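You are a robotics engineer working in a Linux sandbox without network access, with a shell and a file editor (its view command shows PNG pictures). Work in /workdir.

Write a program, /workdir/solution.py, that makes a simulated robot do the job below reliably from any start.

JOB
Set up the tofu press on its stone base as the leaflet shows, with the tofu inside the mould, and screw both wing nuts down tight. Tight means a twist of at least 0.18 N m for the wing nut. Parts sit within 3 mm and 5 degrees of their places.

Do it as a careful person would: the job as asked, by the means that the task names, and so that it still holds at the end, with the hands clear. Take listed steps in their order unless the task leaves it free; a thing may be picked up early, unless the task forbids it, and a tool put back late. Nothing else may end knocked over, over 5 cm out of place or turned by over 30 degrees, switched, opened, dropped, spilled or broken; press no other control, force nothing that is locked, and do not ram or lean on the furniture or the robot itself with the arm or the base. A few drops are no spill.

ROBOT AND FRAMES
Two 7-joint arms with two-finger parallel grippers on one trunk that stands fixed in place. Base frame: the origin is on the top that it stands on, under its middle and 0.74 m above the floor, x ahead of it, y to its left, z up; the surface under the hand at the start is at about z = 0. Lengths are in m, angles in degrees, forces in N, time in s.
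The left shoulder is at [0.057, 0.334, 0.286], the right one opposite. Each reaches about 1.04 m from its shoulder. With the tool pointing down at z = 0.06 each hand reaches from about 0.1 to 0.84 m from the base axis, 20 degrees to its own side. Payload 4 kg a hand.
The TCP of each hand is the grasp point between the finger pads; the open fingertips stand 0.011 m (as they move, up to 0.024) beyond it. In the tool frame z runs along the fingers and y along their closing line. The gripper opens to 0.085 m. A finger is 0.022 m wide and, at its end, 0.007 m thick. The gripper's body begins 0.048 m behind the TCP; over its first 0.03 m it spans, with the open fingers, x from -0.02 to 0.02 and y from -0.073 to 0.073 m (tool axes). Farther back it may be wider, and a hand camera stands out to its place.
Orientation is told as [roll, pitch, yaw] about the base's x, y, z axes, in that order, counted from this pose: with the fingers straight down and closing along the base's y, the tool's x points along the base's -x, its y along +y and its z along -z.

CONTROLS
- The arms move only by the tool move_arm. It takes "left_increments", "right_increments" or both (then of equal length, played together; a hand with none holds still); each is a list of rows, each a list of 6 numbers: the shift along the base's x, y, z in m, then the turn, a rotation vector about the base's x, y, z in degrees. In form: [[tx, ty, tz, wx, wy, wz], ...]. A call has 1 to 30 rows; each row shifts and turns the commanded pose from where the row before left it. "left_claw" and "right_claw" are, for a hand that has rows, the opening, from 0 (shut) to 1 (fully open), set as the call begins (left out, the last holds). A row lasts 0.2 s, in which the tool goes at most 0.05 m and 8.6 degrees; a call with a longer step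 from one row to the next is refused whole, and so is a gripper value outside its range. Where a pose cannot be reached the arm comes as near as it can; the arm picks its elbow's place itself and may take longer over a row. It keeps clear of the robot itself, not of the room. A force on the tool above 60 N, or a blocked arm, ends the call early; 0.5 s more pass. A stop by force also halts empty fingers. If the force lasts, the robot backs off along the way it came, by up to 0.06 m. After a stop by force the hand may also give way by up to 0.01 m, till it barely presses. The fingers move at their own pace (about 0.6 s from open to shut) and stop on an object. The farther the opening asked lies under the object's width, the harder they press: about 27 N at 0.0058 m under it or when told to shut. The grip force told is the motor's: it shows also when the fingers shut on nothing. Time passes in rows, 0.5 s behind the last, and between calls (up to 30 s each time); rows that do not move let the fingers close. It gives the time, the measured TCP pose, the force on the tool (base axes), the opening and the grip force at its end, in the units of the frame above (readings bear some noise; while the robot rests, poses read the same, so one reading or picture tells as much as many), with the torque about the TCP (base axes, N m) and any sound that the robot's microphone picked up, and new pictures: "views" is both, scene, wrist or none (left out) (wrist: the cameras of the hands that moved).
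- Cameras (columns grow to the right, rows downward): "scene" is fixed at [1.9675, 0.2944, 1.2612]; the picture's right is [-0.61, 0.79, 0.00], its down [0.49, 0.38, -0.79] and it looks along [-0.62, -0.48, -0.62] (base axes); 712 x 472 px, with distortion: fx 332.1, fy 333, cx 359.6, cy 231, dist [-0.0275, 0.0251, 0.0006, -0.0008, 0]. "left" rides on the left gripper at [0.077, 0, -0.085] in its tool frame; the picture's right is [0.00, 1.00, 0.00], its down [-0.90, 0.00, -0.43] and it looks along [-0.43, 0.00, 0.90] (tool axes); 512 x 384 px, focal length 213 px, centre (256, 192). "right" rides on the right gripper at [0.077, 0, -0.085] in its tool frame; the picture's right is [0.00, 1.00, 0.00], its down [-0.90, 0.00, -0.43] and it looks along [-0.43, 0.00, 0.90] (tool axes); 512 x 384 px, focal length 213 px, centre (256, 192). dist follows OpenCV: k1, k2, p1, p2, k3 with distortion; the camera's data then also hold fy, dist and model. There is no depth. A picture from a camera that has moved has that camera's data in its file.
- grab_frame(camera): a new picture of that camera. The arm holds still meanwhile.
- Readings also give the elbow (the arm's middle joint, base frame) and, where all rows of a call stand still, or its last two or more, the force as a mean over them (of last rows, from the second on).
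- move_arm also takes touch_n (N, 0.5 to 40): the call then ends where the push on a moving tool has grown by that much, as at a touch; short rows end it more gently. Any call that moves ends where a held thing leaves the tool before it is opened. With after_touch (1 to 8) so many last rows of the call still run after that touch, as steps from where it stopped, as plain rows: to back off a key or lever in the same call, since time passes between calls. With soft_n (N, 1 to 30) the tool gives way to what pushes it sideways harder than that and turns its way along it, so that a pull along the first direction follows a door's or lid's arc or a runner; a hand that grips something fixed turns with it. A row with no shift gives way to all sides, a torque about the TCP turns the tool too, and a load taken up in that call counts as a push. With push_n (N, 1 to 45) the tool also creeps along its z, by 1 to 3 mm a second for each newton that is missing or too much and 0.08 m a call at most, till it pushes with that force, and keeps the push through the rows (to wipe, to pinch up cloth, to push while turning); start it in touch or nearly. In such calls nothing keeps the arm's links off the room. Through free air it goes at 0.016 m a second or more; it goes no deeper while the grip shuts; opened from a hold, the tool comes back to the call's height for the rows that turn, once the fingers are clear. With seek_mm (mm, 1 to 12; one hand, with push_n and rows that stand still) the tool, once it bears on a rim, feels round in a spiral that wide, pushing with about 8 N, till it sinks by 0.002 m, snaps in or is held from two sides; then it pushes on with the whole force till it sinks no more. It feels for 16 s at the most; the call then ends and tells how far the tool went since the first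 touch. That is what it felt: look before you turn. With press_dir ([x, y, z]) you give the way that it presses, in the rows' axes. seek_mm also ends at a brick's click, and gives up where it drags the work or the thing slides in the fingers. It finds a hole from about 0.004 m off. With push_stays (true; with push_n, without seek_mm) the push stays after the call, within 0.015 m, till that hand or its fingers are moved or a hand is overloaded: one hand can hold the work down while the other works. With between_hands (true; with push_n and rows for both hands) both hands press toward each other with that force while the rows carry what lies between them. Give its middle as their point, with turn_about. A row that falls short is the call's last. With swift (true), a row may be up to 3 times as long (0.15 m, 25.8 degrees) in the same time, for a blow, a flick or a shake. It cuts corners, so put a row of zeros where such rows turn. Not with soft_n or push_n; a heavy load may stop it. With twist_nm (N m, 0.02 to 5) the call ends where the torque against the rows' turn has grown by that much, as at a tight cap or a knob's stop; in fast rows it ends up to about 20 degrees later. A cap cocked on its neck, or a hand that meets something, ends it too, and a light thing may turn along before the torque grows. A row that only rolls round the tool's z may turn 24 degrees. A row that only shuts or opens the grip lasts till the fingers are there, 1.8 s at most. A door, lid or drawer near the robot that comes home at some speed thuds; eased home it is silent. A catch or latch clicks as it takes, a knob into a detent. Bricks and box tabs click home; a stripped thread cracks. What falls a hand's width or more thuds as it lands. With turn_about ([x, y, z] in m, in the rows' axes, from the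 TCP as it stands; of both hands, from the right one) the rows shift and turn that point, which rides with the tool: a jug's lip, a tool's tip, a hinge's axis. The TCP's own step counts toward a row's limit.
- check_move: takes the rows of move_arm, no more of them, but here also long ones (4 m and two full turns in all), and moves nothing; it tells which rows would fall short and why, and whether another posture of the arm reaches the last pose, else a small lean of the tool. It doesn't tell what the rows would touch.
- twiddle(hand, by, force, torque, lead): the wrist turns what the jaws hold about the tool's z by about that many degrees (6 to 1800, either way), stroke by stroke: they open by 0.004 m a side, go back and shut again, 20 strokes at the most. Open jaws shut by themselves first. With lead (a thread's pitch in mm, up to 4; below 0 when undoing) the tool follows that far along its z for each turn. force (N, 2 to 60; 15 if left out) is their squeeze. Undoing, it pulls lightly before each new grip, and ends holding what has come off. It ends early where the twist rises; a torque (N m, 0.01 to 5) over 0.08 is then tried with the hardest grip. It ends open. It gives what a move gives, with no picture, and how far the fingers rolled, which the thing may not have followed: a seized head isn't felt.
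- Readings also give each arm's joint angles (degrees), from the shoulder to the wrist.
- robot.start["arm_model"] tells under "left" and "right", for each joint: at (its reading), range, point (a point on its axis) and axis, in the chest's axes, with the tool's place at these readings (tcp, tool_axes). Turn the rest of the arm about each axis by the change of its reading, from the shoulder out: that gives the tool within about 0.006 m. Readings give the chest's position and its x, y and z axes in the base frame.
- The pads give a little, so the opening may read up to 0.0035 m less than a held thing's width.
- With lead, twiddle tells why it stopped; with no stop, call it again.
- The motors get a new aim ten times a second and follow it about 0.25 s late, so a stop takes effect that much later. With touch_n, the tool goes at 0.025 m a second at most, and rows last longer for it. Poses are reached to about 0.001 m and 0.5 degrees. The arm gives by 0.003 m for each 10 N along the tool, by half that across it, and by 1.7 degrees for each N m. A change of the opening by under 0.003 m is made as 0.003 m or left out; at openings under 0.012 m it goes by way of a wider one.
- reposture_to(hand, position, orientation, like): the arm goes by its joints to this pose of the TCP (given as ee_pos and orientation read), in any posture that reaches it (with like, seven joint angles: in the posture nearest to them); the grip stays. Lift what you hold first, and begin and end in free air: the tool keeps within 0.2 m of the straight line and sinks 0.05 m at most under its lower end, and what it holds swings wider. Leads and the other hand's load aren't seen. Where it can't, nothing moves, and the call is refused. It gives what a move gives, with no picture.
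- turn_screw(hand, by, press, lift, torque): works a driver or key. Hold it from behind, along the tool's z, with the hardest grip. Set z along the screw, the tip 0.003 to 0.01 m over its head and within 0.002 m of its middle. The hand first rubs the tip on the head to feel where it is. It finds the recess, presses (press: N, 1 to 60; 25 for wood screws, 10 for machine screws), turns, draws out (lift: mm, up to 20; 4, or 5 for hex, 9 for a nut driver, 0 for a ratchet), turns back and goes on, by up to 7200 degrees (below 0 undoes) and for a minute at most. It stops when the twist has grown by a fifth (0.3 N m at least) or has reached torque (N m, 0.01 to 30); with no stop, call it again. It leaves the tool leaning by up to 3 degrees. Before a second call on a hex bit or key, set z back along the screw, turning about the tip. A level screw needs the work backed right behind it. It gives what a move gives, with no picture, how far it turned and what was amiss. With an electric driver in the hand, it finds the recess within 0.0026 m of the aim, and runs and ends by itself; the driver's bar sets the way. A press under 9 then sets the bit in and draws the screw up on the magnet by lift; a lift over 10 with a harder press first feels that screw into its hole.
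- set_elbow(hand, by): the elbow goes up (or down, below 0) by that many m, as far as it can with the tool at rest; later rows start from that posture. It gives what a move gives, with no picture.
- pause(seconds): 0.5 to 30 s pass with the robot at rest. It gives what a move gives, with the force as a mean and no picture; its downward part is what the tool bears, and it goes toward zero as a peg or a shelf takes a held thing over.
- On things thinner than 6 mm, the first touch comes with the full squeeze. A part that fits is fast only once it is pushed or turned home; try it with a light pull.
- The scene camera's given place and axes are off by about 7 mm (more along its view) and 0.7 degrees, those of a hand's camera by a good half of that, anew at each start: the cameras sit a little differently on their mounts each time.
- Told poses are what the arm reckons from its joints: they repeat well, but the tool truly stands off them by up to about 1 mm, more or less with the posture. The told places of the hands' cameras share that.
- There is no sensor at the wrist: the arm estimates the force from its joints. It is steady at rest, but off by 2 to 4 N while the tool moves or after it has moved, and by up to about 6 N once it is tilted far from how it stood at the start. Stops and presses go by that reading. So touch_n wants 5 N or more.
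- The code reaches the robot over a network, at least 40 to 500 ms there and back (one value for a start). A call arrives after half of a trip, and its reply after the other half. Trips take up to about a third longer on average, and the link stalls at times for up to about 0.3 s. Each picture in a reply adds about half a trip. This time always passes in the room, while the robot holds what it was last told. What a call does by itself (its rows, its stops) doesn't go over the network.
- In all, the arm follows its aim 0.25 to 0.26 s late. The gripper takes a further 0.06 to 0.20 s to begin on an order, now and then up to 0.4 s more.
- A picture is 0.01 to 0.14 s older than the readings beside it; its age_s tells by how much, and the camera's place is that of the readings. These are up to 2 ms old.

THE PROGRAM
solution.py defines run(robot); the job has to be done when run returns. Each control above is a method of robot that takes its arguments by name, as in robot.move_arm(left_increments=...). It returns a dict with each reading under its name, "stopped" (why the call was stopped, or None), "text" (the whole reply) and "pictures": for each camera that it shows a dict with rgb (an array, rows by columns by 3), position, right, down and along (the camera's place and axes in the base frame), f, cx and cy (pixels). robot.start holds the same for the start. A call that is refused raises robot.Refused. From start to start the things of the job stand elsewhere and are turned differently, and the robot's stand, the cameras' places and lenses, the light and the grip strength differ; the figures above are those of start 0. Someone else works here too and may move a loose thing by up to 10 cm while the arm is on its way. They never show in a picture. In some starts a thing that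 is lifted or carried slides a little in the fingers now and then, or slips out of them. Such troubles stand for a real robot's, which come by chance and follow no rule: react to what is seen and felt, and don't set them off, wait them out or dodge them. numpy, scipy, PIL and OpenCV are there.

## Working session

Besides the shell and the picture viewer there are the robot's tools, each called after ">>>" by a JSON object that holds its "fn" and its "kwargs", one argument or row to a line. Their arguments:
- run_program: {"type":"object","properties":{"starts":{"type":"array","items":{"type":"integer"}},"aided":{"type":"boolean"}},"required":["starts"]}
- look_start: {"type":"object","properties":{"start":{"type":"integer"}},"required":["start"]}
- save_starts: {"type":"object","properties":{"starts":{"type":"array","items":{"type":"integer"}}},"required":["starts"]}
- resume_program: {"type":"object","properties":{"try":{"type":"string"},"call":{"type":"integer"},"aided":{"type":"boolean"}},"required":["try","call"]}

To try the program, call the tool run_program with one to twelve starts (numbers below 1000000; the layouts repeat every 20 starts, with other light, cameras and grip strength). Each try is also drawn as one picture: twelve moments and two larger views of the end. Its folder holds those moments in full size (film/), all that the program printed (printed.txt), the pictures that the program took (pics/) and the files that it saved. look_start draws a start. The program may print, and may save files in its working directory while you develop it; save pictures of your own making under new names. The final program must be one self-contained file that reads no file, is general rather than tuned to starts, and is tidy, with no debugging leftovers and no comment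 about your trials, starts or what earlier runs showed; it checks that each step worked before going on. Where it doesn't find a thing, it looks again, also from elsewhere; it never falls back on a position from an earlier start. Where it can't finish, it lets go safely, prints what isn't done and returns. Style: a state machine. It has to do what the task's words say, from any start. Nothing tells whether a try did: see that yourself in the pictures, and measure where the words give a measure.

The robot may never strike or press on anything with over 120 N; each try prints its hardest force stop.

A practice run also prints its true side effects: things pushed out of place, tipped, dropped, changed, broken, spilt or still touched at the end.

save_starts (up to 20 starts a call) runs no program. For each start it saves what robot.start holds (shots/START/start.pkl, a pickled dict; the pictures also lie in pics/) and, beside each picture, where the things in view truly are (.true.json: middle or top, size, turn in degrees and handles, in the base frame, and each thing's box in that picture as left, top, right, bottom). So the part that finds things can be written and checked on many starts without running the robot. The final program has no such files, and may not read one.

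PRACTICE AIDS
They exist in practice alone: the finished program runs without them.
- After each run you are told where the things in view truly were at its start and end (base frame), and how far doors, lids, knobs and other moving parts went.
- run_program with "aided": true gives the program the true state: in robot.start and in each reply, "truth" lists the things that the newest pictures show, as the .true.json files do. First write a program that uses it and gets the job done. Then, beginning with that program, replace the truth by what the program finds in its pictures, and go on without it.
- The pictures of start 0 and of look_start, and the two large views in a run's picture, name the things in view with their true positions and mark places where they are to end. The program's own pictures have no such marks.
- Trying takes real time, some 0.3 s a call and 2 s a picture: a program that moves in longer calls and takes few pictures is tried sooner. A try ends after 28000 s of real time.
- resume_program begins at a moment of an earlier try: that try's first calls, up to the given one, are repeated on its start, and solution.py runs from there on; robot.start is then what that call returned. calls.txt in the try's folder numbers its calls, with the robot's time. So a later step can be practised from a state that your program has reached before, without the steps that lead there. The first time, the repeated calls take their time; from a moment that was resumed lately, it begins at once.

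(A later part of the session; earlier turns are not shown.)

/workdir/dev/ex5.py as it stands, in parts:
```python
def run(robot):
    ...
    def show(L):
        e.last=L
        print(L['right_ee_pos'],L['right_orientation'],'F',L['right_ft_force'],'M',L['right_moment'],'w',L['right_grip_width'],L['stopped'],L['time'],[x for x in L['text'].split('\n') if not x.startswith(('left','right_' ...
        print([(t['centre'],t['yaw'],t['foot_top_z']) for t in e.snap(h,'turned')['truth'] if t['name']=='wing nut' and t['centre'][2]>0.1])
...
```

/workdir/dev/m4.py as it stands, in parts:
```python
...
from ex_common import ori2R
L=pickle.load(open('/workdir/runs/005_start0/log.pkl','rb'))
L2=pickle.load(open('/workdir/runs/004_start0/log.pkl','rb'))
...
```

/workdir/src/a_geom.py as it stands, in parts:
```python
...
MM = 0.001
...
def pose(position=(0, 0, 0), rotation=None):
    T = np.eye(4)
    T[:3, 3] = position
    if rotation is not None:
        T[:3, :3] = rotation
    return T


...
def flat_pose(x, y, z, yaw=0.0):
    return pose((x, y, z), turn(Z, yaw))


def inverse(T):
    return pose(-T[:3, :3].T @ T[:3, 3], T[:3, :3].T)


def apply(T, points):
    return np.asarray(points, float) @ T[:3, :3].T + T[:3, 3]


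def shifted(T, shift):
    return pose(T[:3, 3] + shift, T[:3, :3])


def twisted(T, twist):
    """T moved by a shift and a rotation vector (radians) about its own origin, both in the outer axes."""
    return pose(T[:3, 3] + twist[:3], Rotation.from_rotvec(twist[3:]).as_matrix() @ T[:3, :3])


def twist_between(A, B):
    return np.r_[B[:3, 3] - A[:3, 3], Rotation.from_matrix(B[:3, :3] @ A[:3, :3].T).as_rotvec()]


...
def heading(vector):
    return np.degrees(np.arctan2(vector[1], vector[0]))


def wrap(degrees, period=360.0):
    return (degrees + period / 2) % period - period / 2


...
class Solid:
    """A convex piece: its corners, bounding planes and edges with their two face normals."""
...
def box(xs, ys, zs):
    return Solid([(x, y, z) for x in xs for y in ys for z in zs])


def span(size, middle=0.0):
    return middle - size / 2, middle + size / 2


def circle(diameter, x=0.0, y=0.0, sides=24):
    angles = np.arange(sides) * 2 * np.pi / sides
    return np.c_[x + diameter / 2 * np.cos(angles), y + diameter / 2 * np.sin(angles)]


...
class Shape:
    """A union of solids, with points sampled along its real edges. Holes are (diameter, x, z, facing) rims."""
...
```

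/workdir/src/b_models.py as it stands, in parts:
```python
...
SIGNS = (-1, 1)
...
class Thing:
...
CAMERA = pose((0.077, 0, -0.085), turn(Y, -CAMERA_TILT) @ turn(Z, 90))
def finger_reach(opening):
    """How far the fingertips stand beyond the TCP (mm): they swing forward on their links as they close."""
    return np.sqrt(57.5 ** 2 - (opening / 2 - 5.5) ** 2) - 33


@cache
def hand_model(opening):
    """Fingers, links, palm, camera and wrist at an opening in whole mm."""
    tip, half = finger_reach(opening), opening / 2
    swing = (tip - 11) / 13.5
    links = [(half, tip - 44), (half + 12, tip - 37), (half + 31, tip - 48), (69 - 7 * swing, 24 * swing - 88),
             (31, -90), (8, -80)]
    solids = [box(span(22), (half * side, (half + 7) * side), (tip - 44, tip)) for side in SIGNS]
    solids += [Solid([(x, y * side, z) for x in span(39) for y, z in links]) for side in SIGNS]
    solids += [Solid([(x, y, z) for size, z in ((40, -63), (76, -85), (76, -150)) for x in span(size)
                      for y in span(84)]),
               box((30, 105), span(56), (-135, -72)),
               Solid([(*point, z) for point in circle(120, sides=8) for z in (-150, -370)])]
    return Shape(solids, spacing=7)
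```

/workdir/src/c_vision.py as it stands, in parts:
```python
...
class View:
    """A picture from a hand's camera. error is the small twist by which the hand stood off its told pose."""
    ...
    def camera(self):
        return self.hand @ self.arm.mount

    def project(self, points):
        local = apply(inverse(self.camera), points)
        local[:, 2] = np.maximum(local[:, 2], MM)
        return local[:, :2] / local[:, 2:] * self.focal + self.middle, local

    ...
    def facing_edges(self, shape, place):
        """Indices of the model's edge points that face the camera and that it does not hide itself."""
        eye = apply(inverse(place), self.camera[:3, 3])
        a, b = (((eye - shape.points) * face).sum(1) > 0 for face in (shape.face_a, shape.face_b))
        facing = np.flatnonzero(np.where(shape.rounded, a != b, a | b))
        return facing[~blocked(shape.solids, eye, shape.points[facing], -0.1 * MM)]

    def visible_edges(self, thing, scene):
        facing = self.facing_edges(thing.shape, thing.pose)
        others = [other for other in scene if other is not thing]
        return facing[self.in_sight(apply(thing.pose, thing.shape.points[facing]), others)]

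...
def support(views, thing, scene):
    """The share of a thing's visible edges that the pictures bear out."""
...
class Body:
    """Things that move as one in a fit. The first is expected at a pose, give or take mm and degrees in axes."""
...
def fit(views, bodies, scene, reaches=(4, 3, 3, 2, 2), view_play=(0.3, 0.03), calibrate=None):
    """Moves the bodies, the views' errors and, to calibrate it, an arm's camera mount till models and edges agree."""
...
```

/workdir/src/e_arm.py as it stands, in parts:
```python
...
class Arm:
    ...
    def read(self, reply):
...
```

View /workdir/v/a.png

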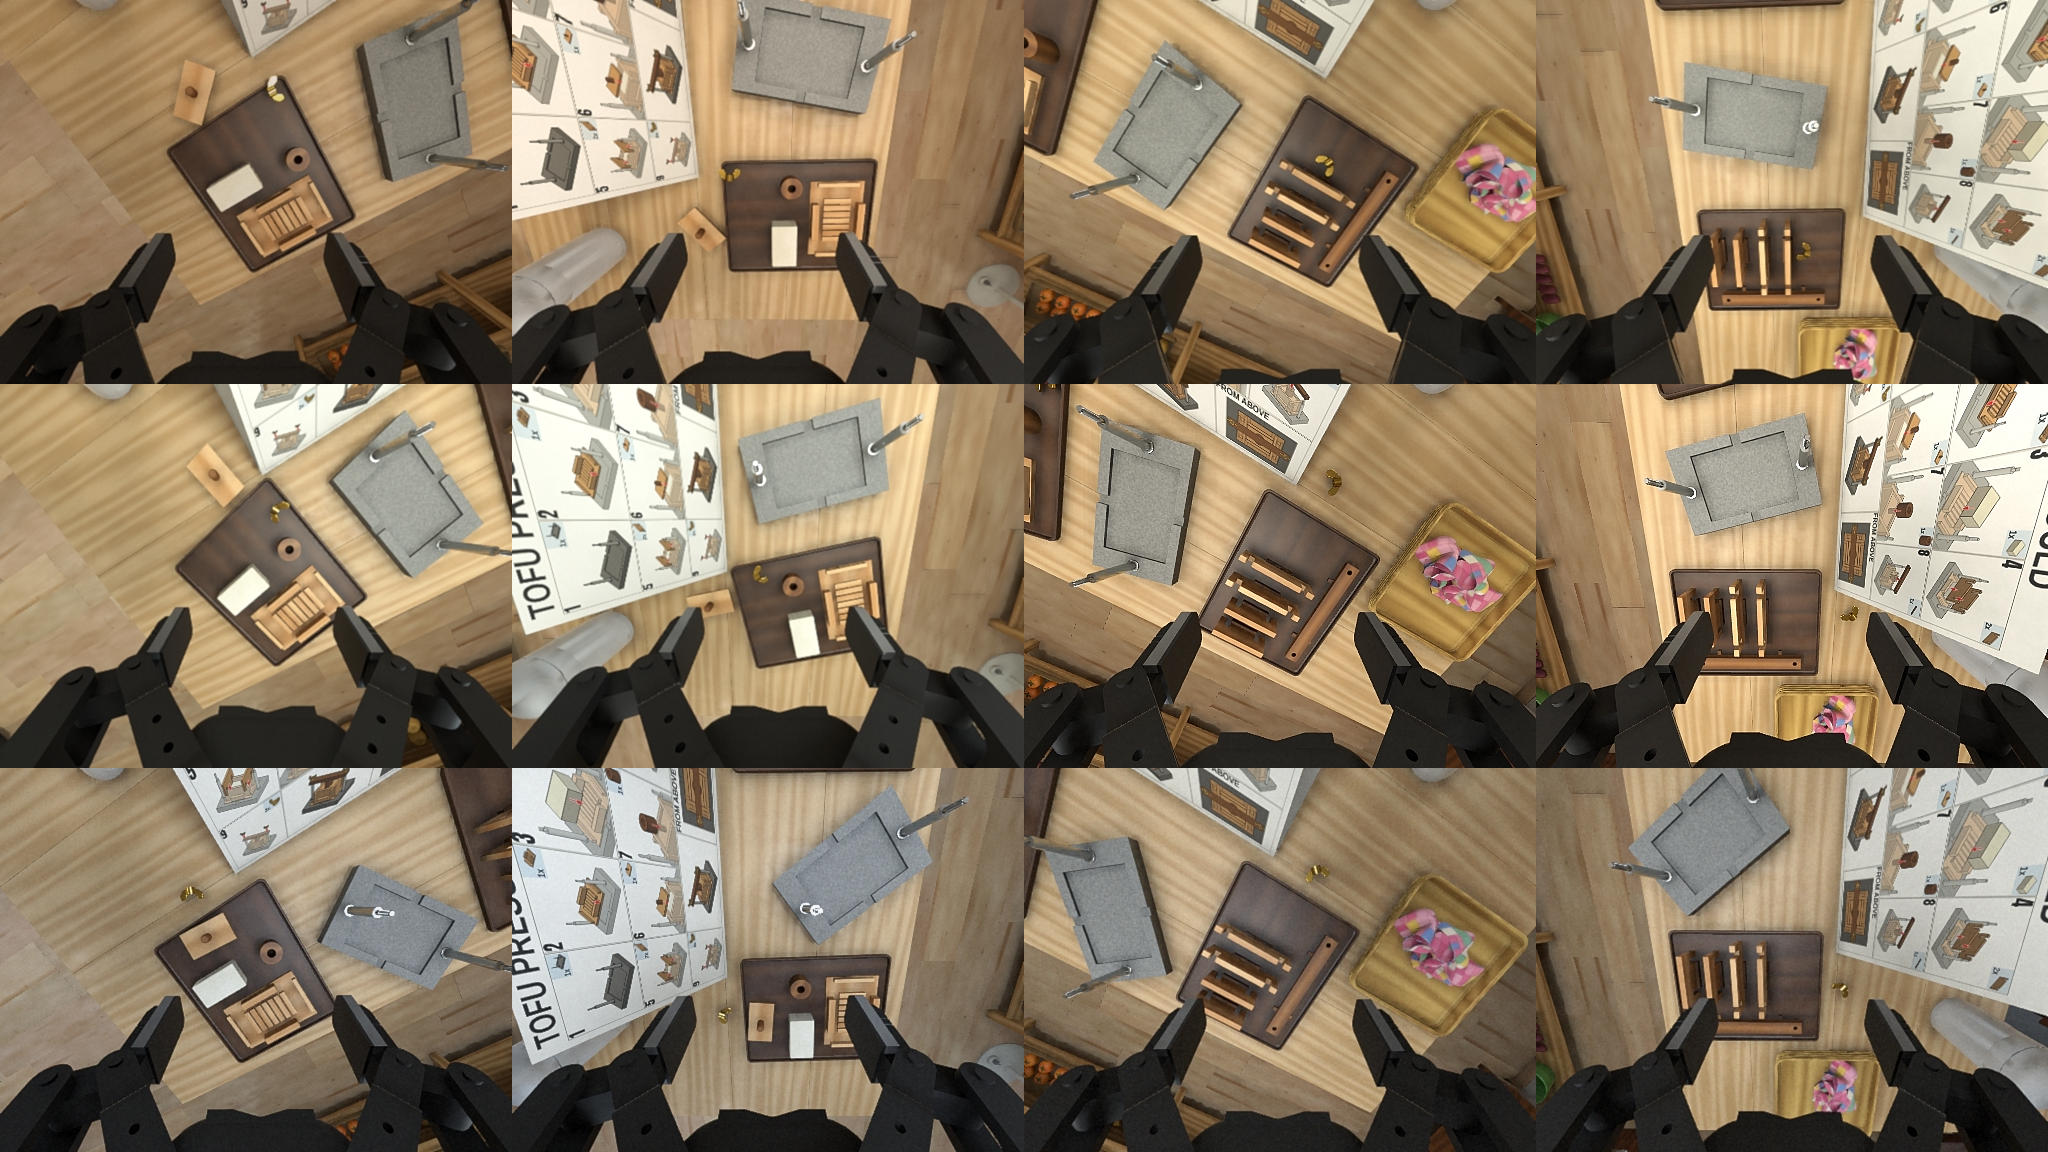

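```bash
cd /workdir && cat > src/d_search.py <<'E'


# ---------------------------------------------------------------- searching pictures for a thing

class Plan:
    """A view redrawn from above on level planes around a spot, as maps of edge direction (in doubled angles)."""

    def __init__(self, view, spot, half_cells, cell):
        self.view, self.spot, self.half_cells, self.cell = view, spot, half_cells, cell
        self.maps = {}

    def picture(self, height):
        to_camera = inverse(self.view.camera)
        corner = np.r_[self.spot - self.half_cells * self.cell, height]
        lens = np.array([[self.view.focal, 0, self.view.middle[0]], [0, self.view.focal, self.view.middle[1]], Z])
        homography = lens @ np.c_[to_camera[:3, :2] * self.cell, apply(to_camera, corner)]
        return cv2.warpPerspective(self.view.image, homography, (2 * self.half_cells + 1,) * 2,
                                   flags=cv2.INTER_LINEAR | cv2.WARP_INVERSE_MAP, borderMode=cv2.BORDER_REPLICATE)

    def edges(self, height):
        if height not in self.maps:
            picture = np.sqrt(self.picture(height) + 0.05)
            dx, dy = (cv2.Sobel(picture, cv2.CV_32F, *order) / 8 for order in ((1, 0), (0, 1)))
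            doubled = np.array([(dy * dy - dx * dx).sum(2), -2 * (dx * dy).sum(2)])
            size = np.hypot(*doubled) + 1e-9
            doubled /= np.sqrt(size) * (np.sqrt(size) + 0.04)
            self.maps[height] = [cv2.GaussianBlur(layer, (0, 0), 0.7) - 0.7 * cv2.GaussianBlur(layer, (0, 0), 3)
                                 for layer in doubled]
        return self.maps[height]


def search(views, shape, poses, reach, count=1):
    """Slides each of the poses by up to reach along x and y. Returns the count that fit the views' edges best."""
    spot = poses[0][:2, 3]
    finest = min(np.linalg.norm(view.camera[:3, 3] - poses[0][:3, 3]) / view.focal for view in views)
    cell = max(0.8 * finest, shape.radius / 55)
    slide = int(reach / cell)
    margin = int((2.2 * shape.radius + 0.02) / cell) if shape.radius < 0.05 else int(1.4 * shape.radius / cell)
    plans = [Plan(view, spot, slide + margin, cell) for view in views]
    scores = np.array([sum(slide_score(plan, shape, place, slide) for plan in plans) for place in poses])
    best = scores.max(0)
    found = []
    for _ in range(count):
        row, column = np.unravel_index(best.argmax(), best.shape)
        shift = np.array([column - slide, row - slide, 0]) * cell
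        found.append(shifted(poses[scores[:, row, column].argmax()], shift))
        cv2.circle(best, (int(column), int(row)), 5, -1e6, -1)
    return found


def slide_score(plan, shape, place, slide):
    """How well the model's edges lie on the plan's edges, for each shift of up to slide cells."""
    eye = plan.view.camera[:3, 3]
    facing = plan.view.facing_edges(shape, place)
    facing = facing[np.abs(shape.tangents[facing] @ place[2, :3]) < 0.98]
    facing = facing[np.linspace(0, len(facing) - 1, min(len(facing), 120)).astype(int)]
    rays = apply(place, shape.points[facing]) - eye
    tangents = shape.tangents[facing] @ place[:3, :3].T
    angles = 2 * np.arctan2(*(tangents - rays * (tangents[:, 2] / rays[:, 2])[:, None])[:, 1::-1].T)
    layer = np.clip(plan.cell * (eye[2] - place[2, 3]) / (slide * plan.cell + MM), 4 * MM, 0.05)
    heights = np.round((rays[:, 2] + eye[2]) / layer) * layer
    spots = eye[:2] + rays[:, :2] * ((heights - eye[2]) / rays[:, 2])[:, None]
    corners = np.round((spots - plan.spot) / plan.cell).astype(int) + plan.half_cells - slide
    size = 2 * slide + 1
    score = np.zeros((size, size), np.float32)
    for (column, row), height, angle in zip(corners, heights, angles):
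        if 0 <= min(column, row) and max(column, row) <= 2 * (plan.half_cells - slide):
            for layer_map, share in zip(plan.edges(round(height, 4)), (np.cos(angle), np.sin(angle))):
                score = cv2.scaleAdd(layer_map[row:row + size, column:column + size], float(share), score)
    return score / max(len(facing), 1)
E
cat > dev/lib.py <<'E'
import glob,pickle,time,sys
exec(''.join(open(f).read() for f in sorted(glob.glob('/workdir/src/*.py'))))
np.set_printoptions(precision=2,suppress=True,linewidth=170)
class FakeArm:
    def __init__(s,name): s.name=name; s.mount=CAMERA; s.outline_margin=8*MM; s.opening=85
NAMES={'stone press base':'base','drain board':'drain board','block of tofu':'tofu','pressing board':'pressing board','round pressure block':'block','press crossbar':'crossbar','long mould board':'long board','short mould board':'short board','wing nut':'wing nut','mould board tray':'tray','tofu tray':'tray','tofu press leaflet':'leaflet'}
def load(path):
    L,T=pickle.load(open(path,'rb')); arms={h:FakeArm(h) for h in ('left','right')}; V=[]
    for tag,h,p,t,s in L:
        arms[h].opening=min(85,s[h+'_grip_width']*1000); v=View(p,arms[h]); v.tag=tag; v.rgb=p['rgb']; v.truth=t; v.state=s; V.append(v)
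    return arms,V,[dict(t,kind=NAMES[t['name']]) for t in T if t['name'] in NAMES]
def draw(v,things,scale=3,scene=None,crop=True,hand=False,col=(0,255,0)):
    im=cv2.resize(np.ascontiguousarray(v.rgb[:,:,::-1]),None,fx=scale,fy=scale,interpolation=cv2.INTER_CUBIC); A=[]
    for t in things:
        i=v.visible_edges(t,scene or things)
        if len(i): A.append(v.project(apply(t.pose,t.shape.points[i]))[0])
    if hand: A.append(v.project(apply(v.hand,v.hand_shape.points[v.facing_edges(v.hand_shape,v.hand)]))[0].clip(-5,600))
    if not A: return im
    p=(np.vstack(A)+.5)*scale-.5
    for a in p: cv2.circle(im,tuple(np.round(a*8).astype(int)),6,col,-1,cv2.LINE_AA,3)
    if not crop: return im
    lo=np.maximum(p.min(0)-30,0).astype(int); hi=(p.max(0)+30).astype(int)
    return im[lo[1]:hi[1],lo[0]:hi[0]]
def tile(ims,W=2000):
    rows=[];cur=[];w=0
    for im in ims:
        if w+im.shape[1]>W and cur: rows.append(cur);cur=[];w=0
        cur.append(im);w+=im.shape[1]
    rows.append(cur); WW=max(sum(i.shape[1] for i in r) for r in rows); out=[]
    for r in rows:
        o=np.zeros((max(i.shape[0] for i in r),WW,3),np.uint8);x=0
        for i in r: o[:i.shape[0],x:x+i.shape[1]]=i;x+=i.shape[1]
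        out.append(o)
    return np.vstack(out)
E
cat > dev/t1.py <<'E'
from lib import *
res={}
for path in sorted(glob.glob('/workdir/runs/010_*/log.pkl')):
    arms,V,T=load(path); tb=[t for t in T if t['kind']=='base'][0]; k=path.split('/')[-2]
    for h,arm in arms.items():
        t0=time.time()
        S=[v for v in V if v.arm is arm and v.tag=='survey']; C=[v for v in V if v.arm is arm and v.tag=='cal']
        base=Thing('base')
        base.pose=search(S[1:],base.shape,[flat_pose(.52,0,0,y) for y in np.arange(0,180,3)],0.2)[0]
        t1=time.time()
        for v in C:
            p=search([v],base.shape,[flat_pose(*base.pose[:3,3],heading(base.pose[:3,0])+y) for y in (-2,0,2)],0.025)[0]
            v.error=np.r_[base.pose[:3,3]-p[:3,3],0,0,0]
        body=Body([base],(30,30,0.7),(0.05,0.05,10))
        fit(C,[body],[base],(7,6,5,4,3,3),view_play=(6,0.5))
        fit(C,[body],[base],(3,3,2,2,2,2),calibrate=arm)
        m=twist_between(CAMERA,arm.mount)
        print(k,h,len(C),'base err',(base.pose[:3,3]-[*tb['centre'][:2],0])*1000,round(wrap(heading(base.pose[:3,0])-tb['yaw'],180),2),'mount',m[:3]*1000,np.degrees(m[3:]),'verr',np.std([v.error[:3] for v in C])*1000//.01/100,'sup',round(support(C,base,[base]),2),round(t1-t0,1),round(time.time()-t1,1))
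        res[k,h]=arm.mount,base.pose
pickle.dump(res,open('/workdir/dev/t1.pkl','wb'))
E
cd dev && python t1.py
```

```text
010_start21 left 4 base err [-0.34 -0.15 -0.52] 0.44 mount [ 2.62  1.44 -5.54] [-0.32 -0.03  0.29] verr 0.09 sup 0.91 0.4 0.3
010_start21 right 4 base err [-0.9   1.56 -0.09] 0.4 mount [-3.59 -2.12 -2.69] [0.22 0.22 0.03] verr 0.06 sup 0.88 0.2 0.3
010_start22 left 4 base err [ 0.15 -0.4  -0.32] -0.26 mount [-0.69 -0.01  5.53] [0.04 0.12 0.18] verr 0.09 sup 0.89 0.2 0.3
010_start22 right 3 base err [ 0.52 -0.18 -0.22] -0.14 mount [3.31 3.01 0.61] [-0.36 -0.33 -0.19] verr 0.05 sup 0.85 0.2 0.2
010_start24 left 3 base err [ 0.95  1.07 -0.68] 0.5 mount [1.26 2.53 0.41] [ 0.32 -0.24 -0.23] verr 0.2 sup 0.91 0.2 0.2
010_start24 right 4 base err [ 0.98  1.49 -0.12] -0.08 mount [-2.59  0.53  3.32] [-0.05 -0.25 -0.23] verr 0.11 sup 0.86 0.2 0.3
010_start25 left 4 base err [ 0.41 -0.78 -0.5 ] -0.05 mount [-2.78  1.03  1.16] [ 0.1   0.21 -0.33] verr 0.12 sup 0.91 0.2 0.3
010_start25 right 3 base err [-1.21 -0.7  -0.23] -0.31 mount [ 1.62 -3.19 -7.68] [0.24 0.   0.37] verr 0.06 sup 0.89 0.2 0.2
010_start27 left 4 base err [ 0.04 -1.19 -0.36] 0.14 mount [ 0.67 -4.28  4.18] [-0.5   0.08  0.04] verr 0.07 sup 0.86 0.2 0.3
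010_start27 right 3 base err [-0.77 -1.41 -0.13] -0.1 mount [ 3.34 -1.13  4.85] [-0.32 -0.01  0.15] verr 0.09 sup 0.87 0.2 0.2
010_start28 left 3 base err [-76.09 280.72  -0.08] 85.75 mount [-12.92 -12.4   -1.91] [-0.01 -0.55 -0.11] verr 0.04 sup 0.47 0.2 0.1
010_start28 right 4 base err [-0.99  0.23 -0.01] -0.43 mount [2.16 1.6  0.41] [ 0.24 -0.24 -0.38] verr 0.14 sup 0.87 0.2 0.3
010_start30 left 3 base err [-0.84 -0.05 -0.38] 0.17 mount [ 0.6  -2.56 -4.81] [ 0.24 -0.34 -0.3 ] verr 0.1 sup 0.91 0.2 0.2
010_start30 right 3 base err [-0.67  1.05 -0.24] 0.22 mount [-3.7   0.34  5.27] [-0.1   0.06 -0.02] verr 0.1 sup 0.91 0.2 0.2
010_start32 left 3 base err [-0.12  0.4  -0.24] -0.49 mount [ 3.45  1.04 -1.84] [ 0.4  -0.13 -0.18] verr 0.12 sup 0.88 0.2 0.2
010_start32 right 3 base err [ 1.39  0.53 -0.07] -0.3 mount [-0.89 -0.49 -1.53] [0.05 0.08 0.17] verr 0.07 sup 0.91 0.2 0.2
010_start33 left 4 base err [ 0.39 -0.66 -0.08] -0.5 mount [ 2.08 -2.73 -4.35] [-0.14  0.09 -0.16] verr 0.06 sup 0.89 0.2 0.3
010_start33 right 3 base err [-0.26 -0.29 -0.16] -0.68 mount [-1.88 -2.21  6.97] [0.24 0.11 0.18] verr 0.08 sup 0.85 0.2 0.2
010_start35 left 4 base err [ 0.85 -0.3  -0.72] 0.77 mount [-1.61 -2.58 -3.2 ] [0.15 0.01 0.24] verr 0.14 sup 0.84 0.2 0.3
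010_start35 right 4 base err [-1.27 -0.94 -0.26] 0.42 mount [-3.54  3.55  4.9 ] [-0.26 -0.44 -0.07] verr 0.08 sup 0.91 0.2 0.3
010_start37 left 3 base err [-0.61  0.52 -0.24] -0.11 mount [-1.65 -1.34  1.73] [ 0.36 -0.31  0.31] verr 0.1 sup 0.89 0.2 0.2
010_start37 right 3 base err [ 0.37  1.82 -0.29] -0.71 mount [-0.93 -0.96  1.27] [ 0.   -0.28  0.23] verr 0.11 sup 0.87 0.2 0.2
010_start39 left 4 base err [-0.47  0.67 -0.56] -0.02 mount [-2.5  -3.97 -7.73] [ 0.18 -0.1   0.03] verr 0.06 sup 0.88 0.2 0.3
010_start39 right 3 base err [-0.4   0.7  -0.38] 0.07 mount [ 6.82 -0.29 -7.78] [ 0.16 -0.08  0.08] verr 0.08 sup 0.88 0.2 0.2
```

```bash
cd /workdir/dev && cat > t2.py <<'E'
from lib import *
res=pickle.load(open('t1.pkl','rb'))
ims=[]
for k in ('010_start22','010_start25','010_start32'):
    arms,V,T=load(f'/workdir/runs/{k}/log.pkl')
    for h,arm in arms.items():
        arm.mount=res[k,h][0]; arm.outline_margin=2*MM
        S=[v for v in V if v.arm is arm and v.tag=='survey']
        th=[Thing(t['kind'],flat_pose(*t['centre'][:2],t['foot_top_z'][0],t['yaw'])) for t in T if t['kind'] in('leaflet','tray')]
        if k!='010_start25': ims.append(draw(S[1],th,2,crop=False,hand=True))
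cv2.imwrite('/workdir/v/a.png',tile(ims,2100))
E
python t2.py
```

```text
(no output)
```

View /workdir/v/a.png

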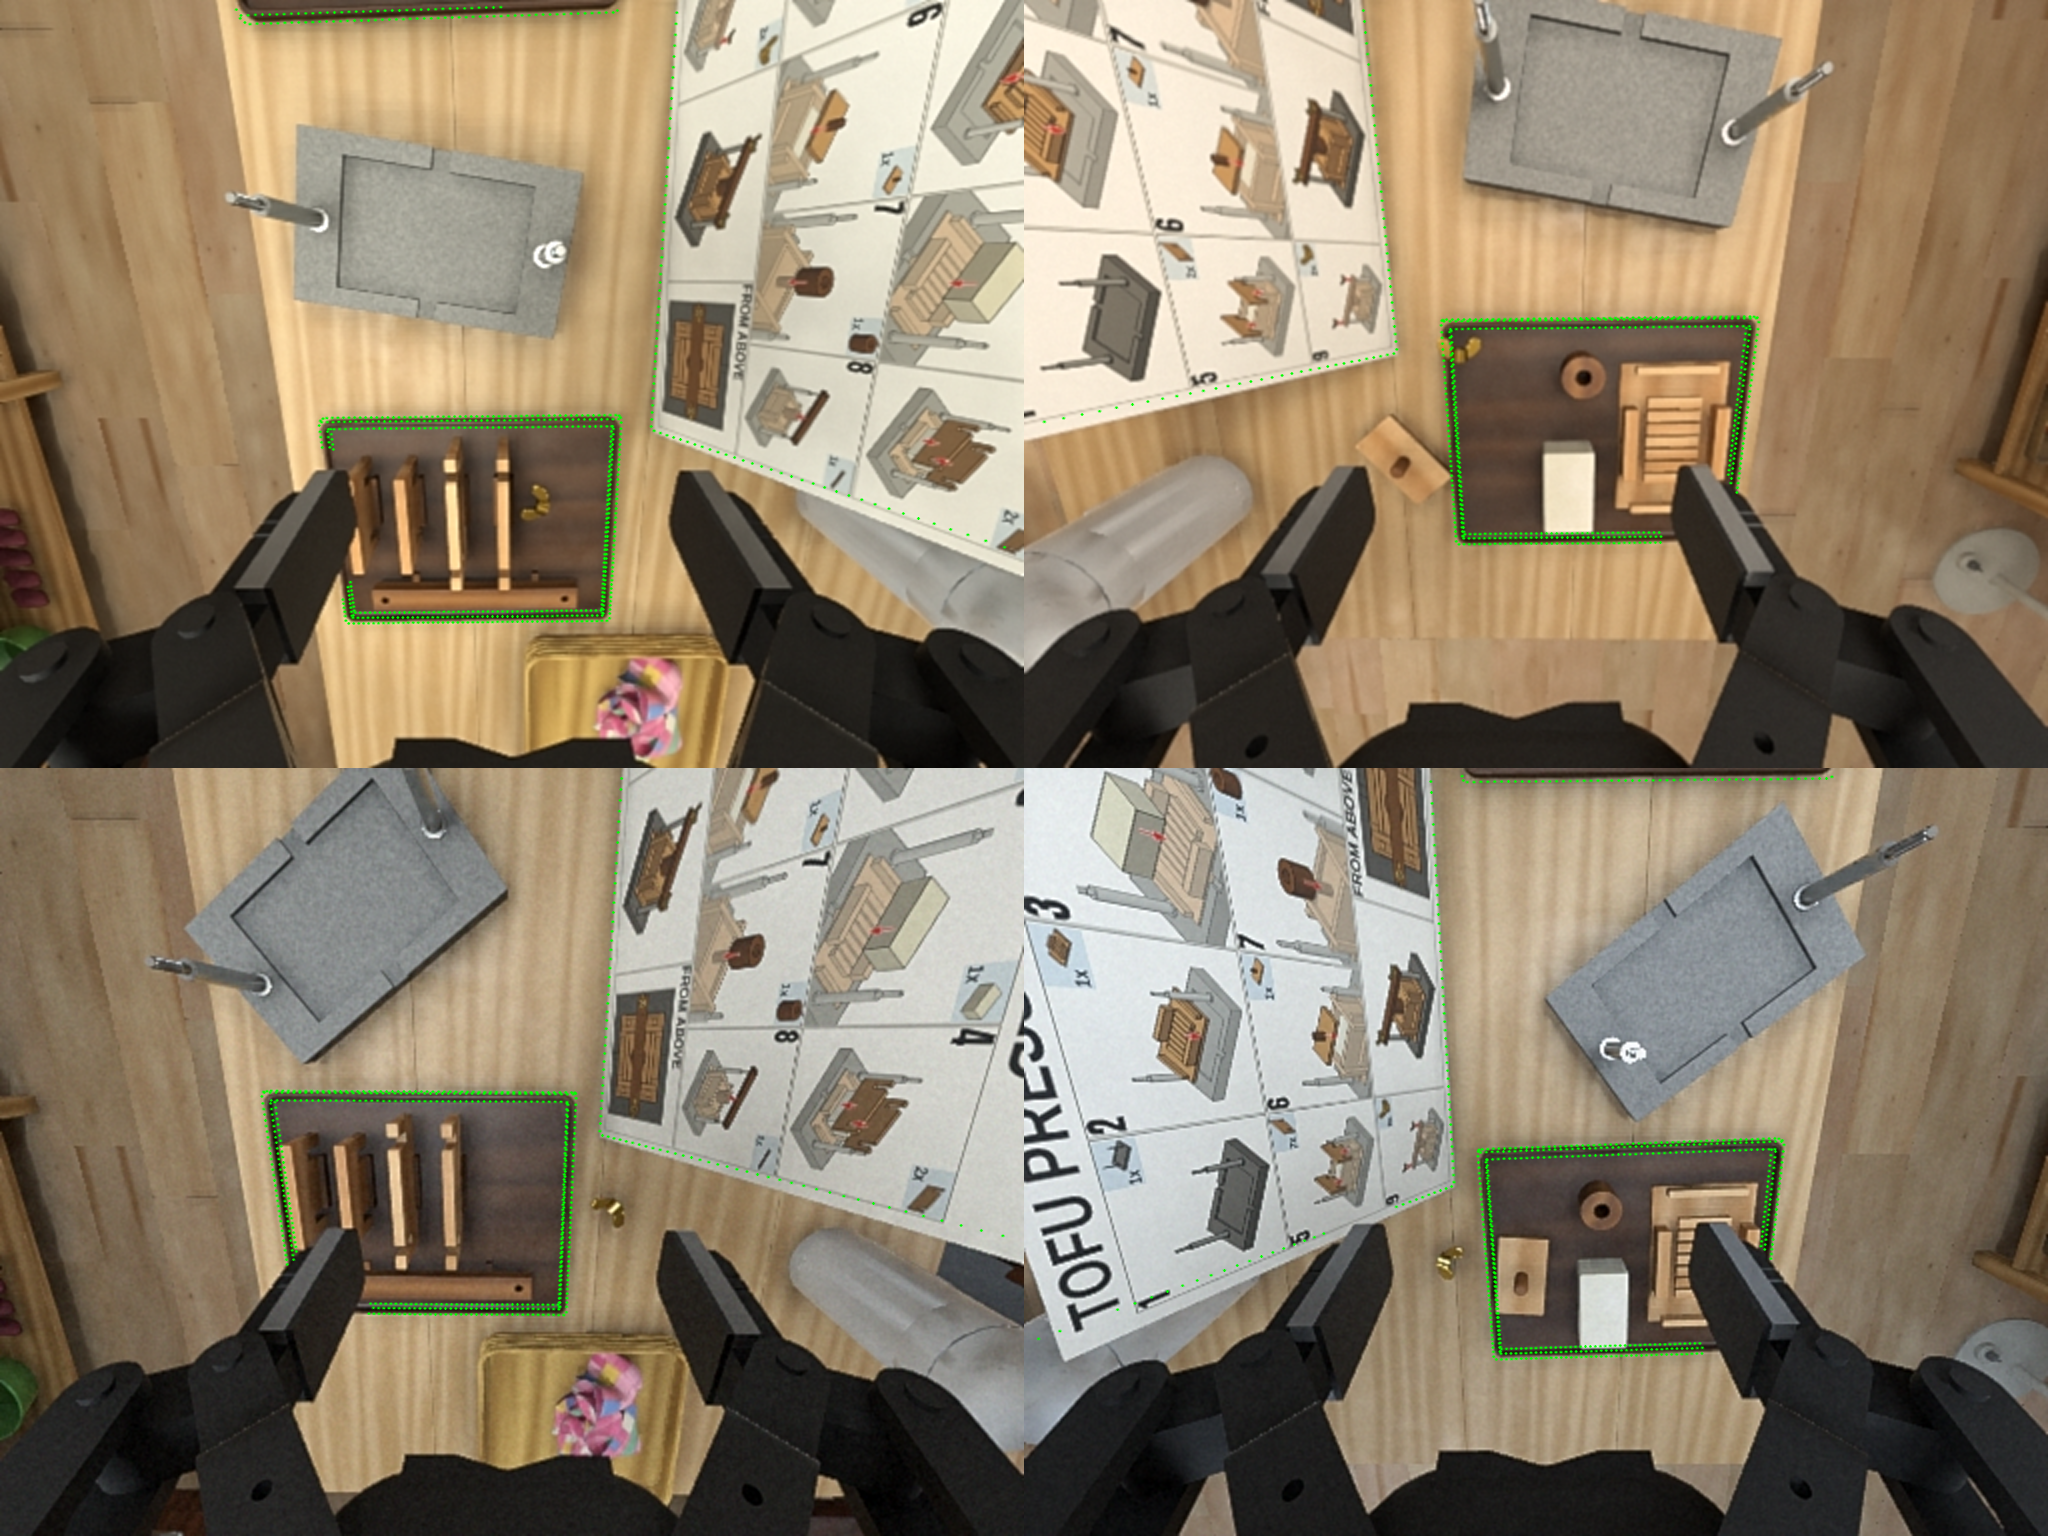

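```bash
cd /workdir/dev && sed -i 's/    if hand: A.append.*/    if hand:\n        sh=Shape(v.hand_shape.solids[:5],spacing=2); A.append(v.project(apply(v.hand,sh.points[v.facing_edges(sh,v.hand)]))[0].clip(-5,600))/' lib.py && cat > t2.py <<'E'
from lib import *
res=pickle.load(open('t1.pkl','rb'))
D=[]
for k in ('010_start22','010_start25','010_start32','010_start39'):
    arms,V,T=load(f'/workdir/runs/{k}/log.pkl')
    for h,arm in arms.items(): arm.mount=res[k,h][0]; arm.outline_margin=2*MM
    D.append(([v for v in V if v.tag in('survey','cal')],[t for t in T if t['kind']=='leaflet'][0]))
for yt in range(50,100,6):
    o=[]
    for S,t in D:
        th=Thing('leaflet',flat_pose(*t['centre'][:2],0,t['yaw'])); th.shape=Shape([Solid([(x, y, z) for x in span(420) for y, z in ((-96, 0), (96, 0), (yt, 265))])], spacing=8)
        fit(S,[Body([th],(3,3,.1),(.01,.01,1))],[th]); o.append(support(S,th,[th]))
    print(yt,np.array(o))
L=pickle.load(open('/workdir/runs/005_start0/log.pkl','rb')); arm=FakeArm('right')
arm.mount=CAMERA@twisted(np.eye(4),np.r_[2.81e-3,-1.4e-3,2.17e-3,np.radians([.21,-.29,-.15])]); ims=[]
for l in (L[0],L[2],L[4]):
    arm.opening=min(85,l[4]['right_grip_width']*1000); v=View(l[2],arm); v.rgb=(255*(l[2]['rgb']/255)**0.6).astype(np.uint8); ims.append(draw(v,[],3,hand=True,crop=False)[600:])
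cv2.imwrite('/workdir/v/a.png',tile(ims,1600))
E
python t2.py
```

```text
50 [0.81 0.75 0.81 0.86]
56 [0.79 0.72 0.79 0.83]
62 [0.77 0.69 0.72 0.82]
68 [0.76 0.72 0.72 0.81]
74 [0.78 0.71 0.73 0.82]
80 [0.78 0.71 0.77 0.82]
86 [0.79 0.69 0.77 0.83]
92 [0.81 0.69 0.77 0.83]
98 [0.81 0.7  0.77 0.82]
```

View /workdir/v/a.png

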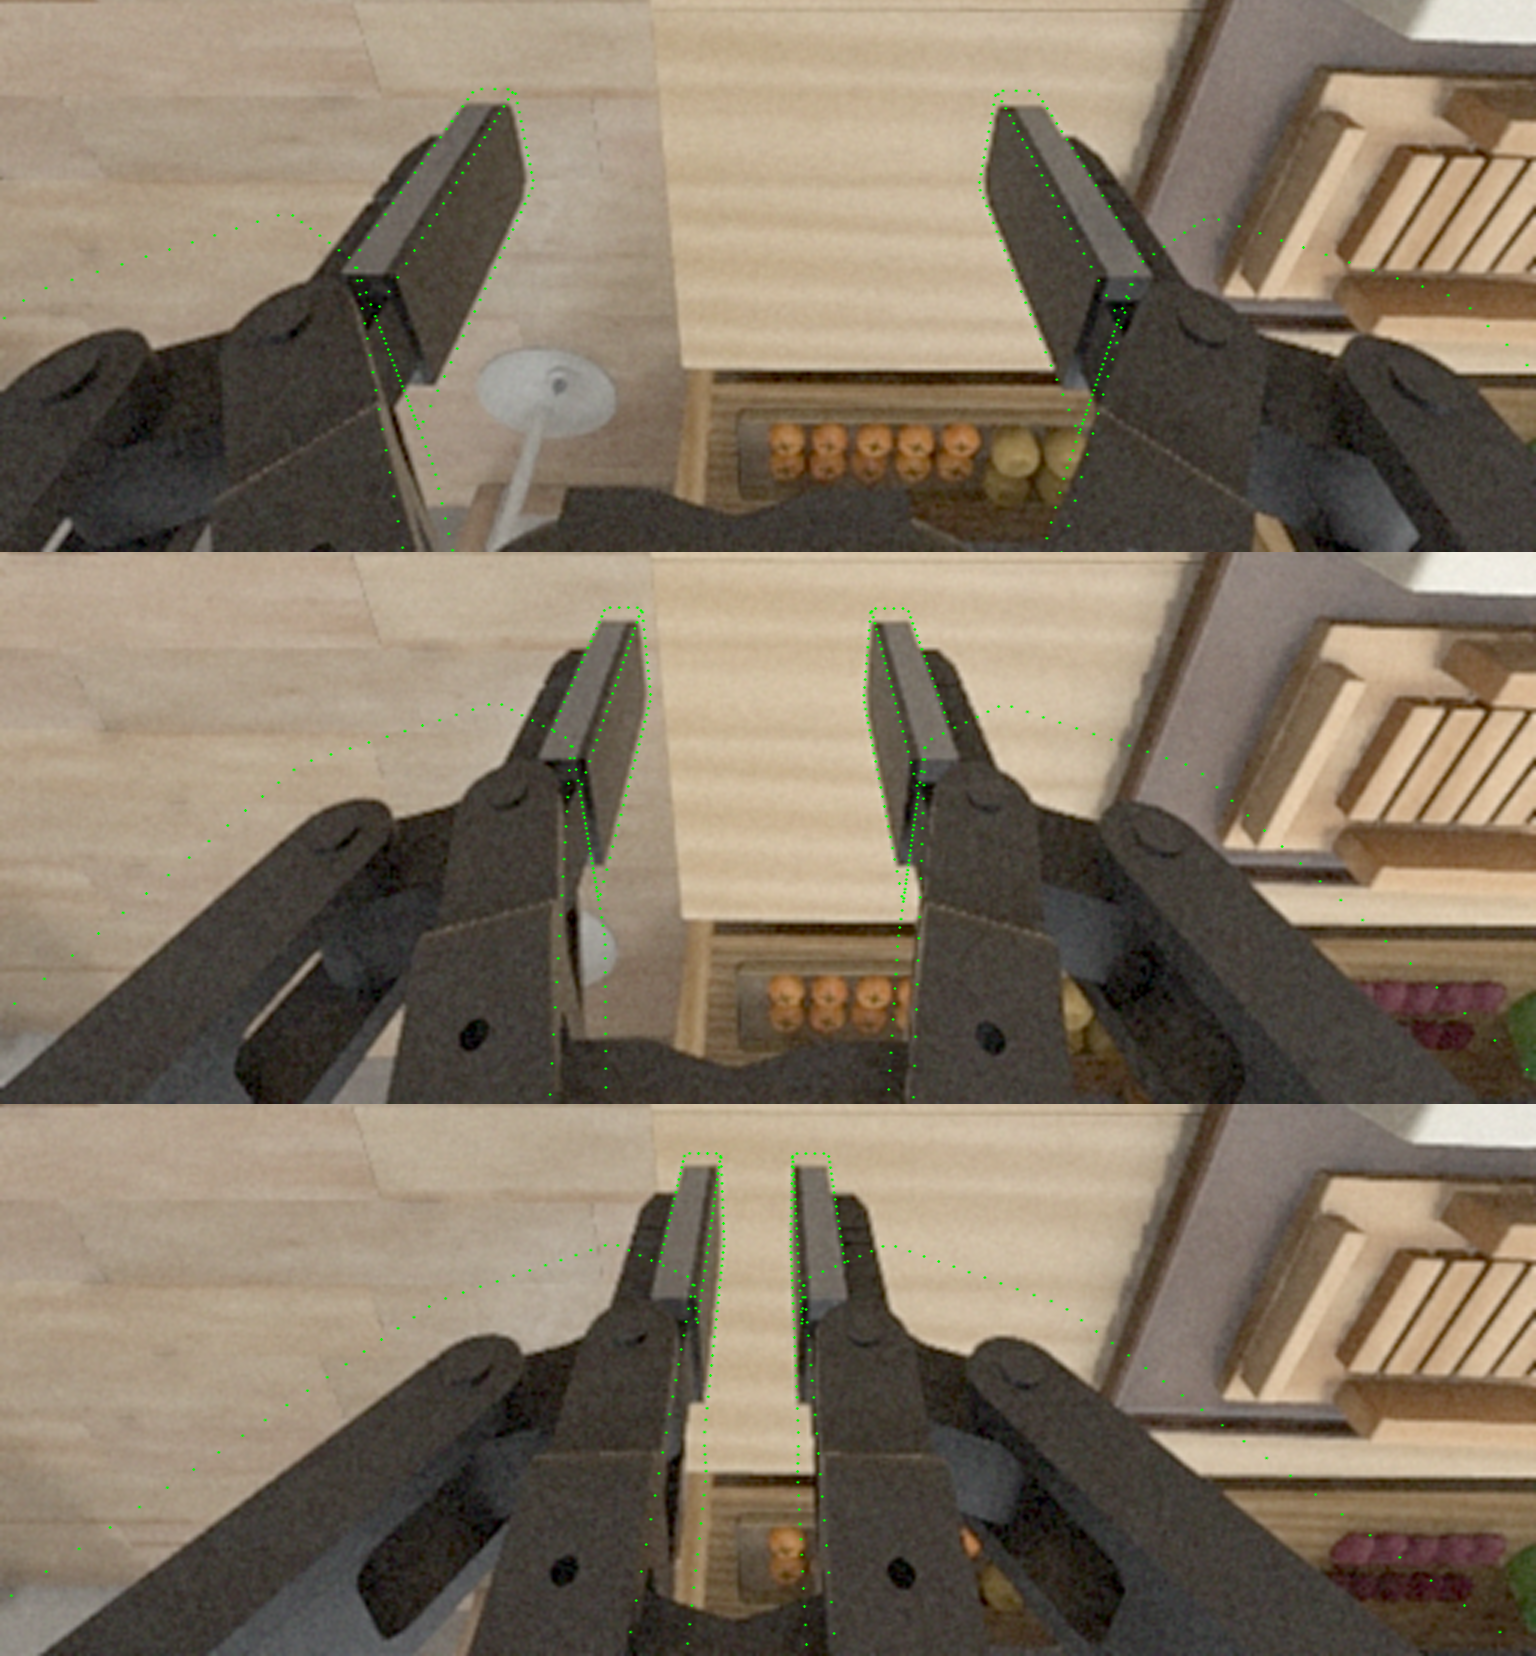

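```bash
cd /workdir && python - <<'E'
s=open('src/b_models.py').read()
i=s.index('@cache\ndef hand_model')
s=s[:i]+'''@cache
def hand_model(opening):
    """Camera, wrist, palm, links and fingers at an opening in whole mm."""
    tip, half = finger_reach(opening), opening / 2
    swing = (tip - 11) / 13.5
    profiles = [(22, [(half, tip), (half + 7, tip), (half + 7, tip - 38), (half, tip - 38)]),
                (14, [(half + 4, tip - 4), (half + 9, tip - 8), (half + 14, tip - 40), (half + 4, tip - 40)]),
                (39, [(half + 2, tip - 41), (half + 9, tip - 38), (half + 14, tip - 44), (20, -82), (8, -78)]),
                (27, [(half + 8, tip - 44), (half + 30, tip - 46), (69 - 7 * swing, 24 * swing - 88), (31, -90)])]
    solids = [box((30, 105), span(56), (-135, -72)),
              Solid([(*point, z) for point in circle(120, sides=8) for z in (-150, -370)]),
              box(span(76), span(84), (-150, -63))]
    solids += [Solid([(x, y * side, z) for x in span(width) for y, z in profile])
               for width, profile in profiles for side in SIGNS]
    return Shape(solids, spacing=6)
'''
open('src/b_models.py','w').write(s)
E
sed -i 's/hand_shape.solids\[:5\]/hand_shape.solids[2:]/' src/c_vision.py dev/lib.py
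cd dev && sed -i 's/range(50,100,6)/range(0,60,5)/' t2.py && python t2.py
```

```text
0 [0.79 0.66 0.78 0.82]
5 [0.8  0.69 0.77 0.82]
10 [0.81 0.7  0.82 0.88]
15 [0.81 0.69 0.81 0.84]
20 [0.82 0.72 0.82 0.86]
25 [0.83 0.72 0.82 0.87]
30 [0.83 0.75 0.83 0.88]
35 [0.84 0.74 0.82 0.89]
40 [0.84 0.75 0.83 0.89]
45 [0.83 0.75 0.83 0.9 ]
50 [0.81 0.77 0.85 0.88]
55 [0.79 0.75 0.82 0.86]
```

```bash
cd /workdir/dev && cat > t3.py <<'E'
from lib import *
res=pickle.load(open('t1.pkl','rb'))
k='010_start32'; arms,V,T=load(f'/workdir/runs/{k}/log.pkl')
for h,arm in arms.items(): arm.mount=res[k,h][0]
t=[t for t in T if t['kind']=='leaflet'][0]; P=flat_pose(*t['centre'][:2],0,t['yaw'])
v=[v for v in V if v.tag=='survey'][1]
for px in ((19.5,296),(215.5,209.5)):
    C=inverse(P)@v.camera; d=C[:3,:3]@np.r_[(np.array(px)-v.middle)/v.focal,1]
    print([(C[:3,3]+d*(val-C[ax,3])/d[ax])*1000 for ax,val in ((0,-.21),(2,.265),(2,0))])
print(t)
cv2.imwrite('/workdir/v/a.png',cv2.resize(cv2.imread('/workdir/shots/12/pics/000_scene.png')[130:330,380:680],None,fx=4,fy=4,interpolation=cv2.INTER_CUBIC))
E
python t3.py
```

```text
[array([-210.  ,   52.37,  265.34]), array([-210.3 ,   52.83,  265.  ]), array([-442.66,  408.92,    0.  ])]
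[array([-210.  ,  -99.48,    8.25]), array([-117.11, -152.77,  265.  ]), array([-212.99,  -97.77,    0.  ])]
{'name': 'tofu press leaflet', 'centre': [0.24, -0.03, 0.133], 'size': [0.42, 0.193, 0.265], 'yaw': 90.0, 'tilt': 0, 'foot_top_z': [0.0, 0.265], 'kind': 'leaflet'}
```

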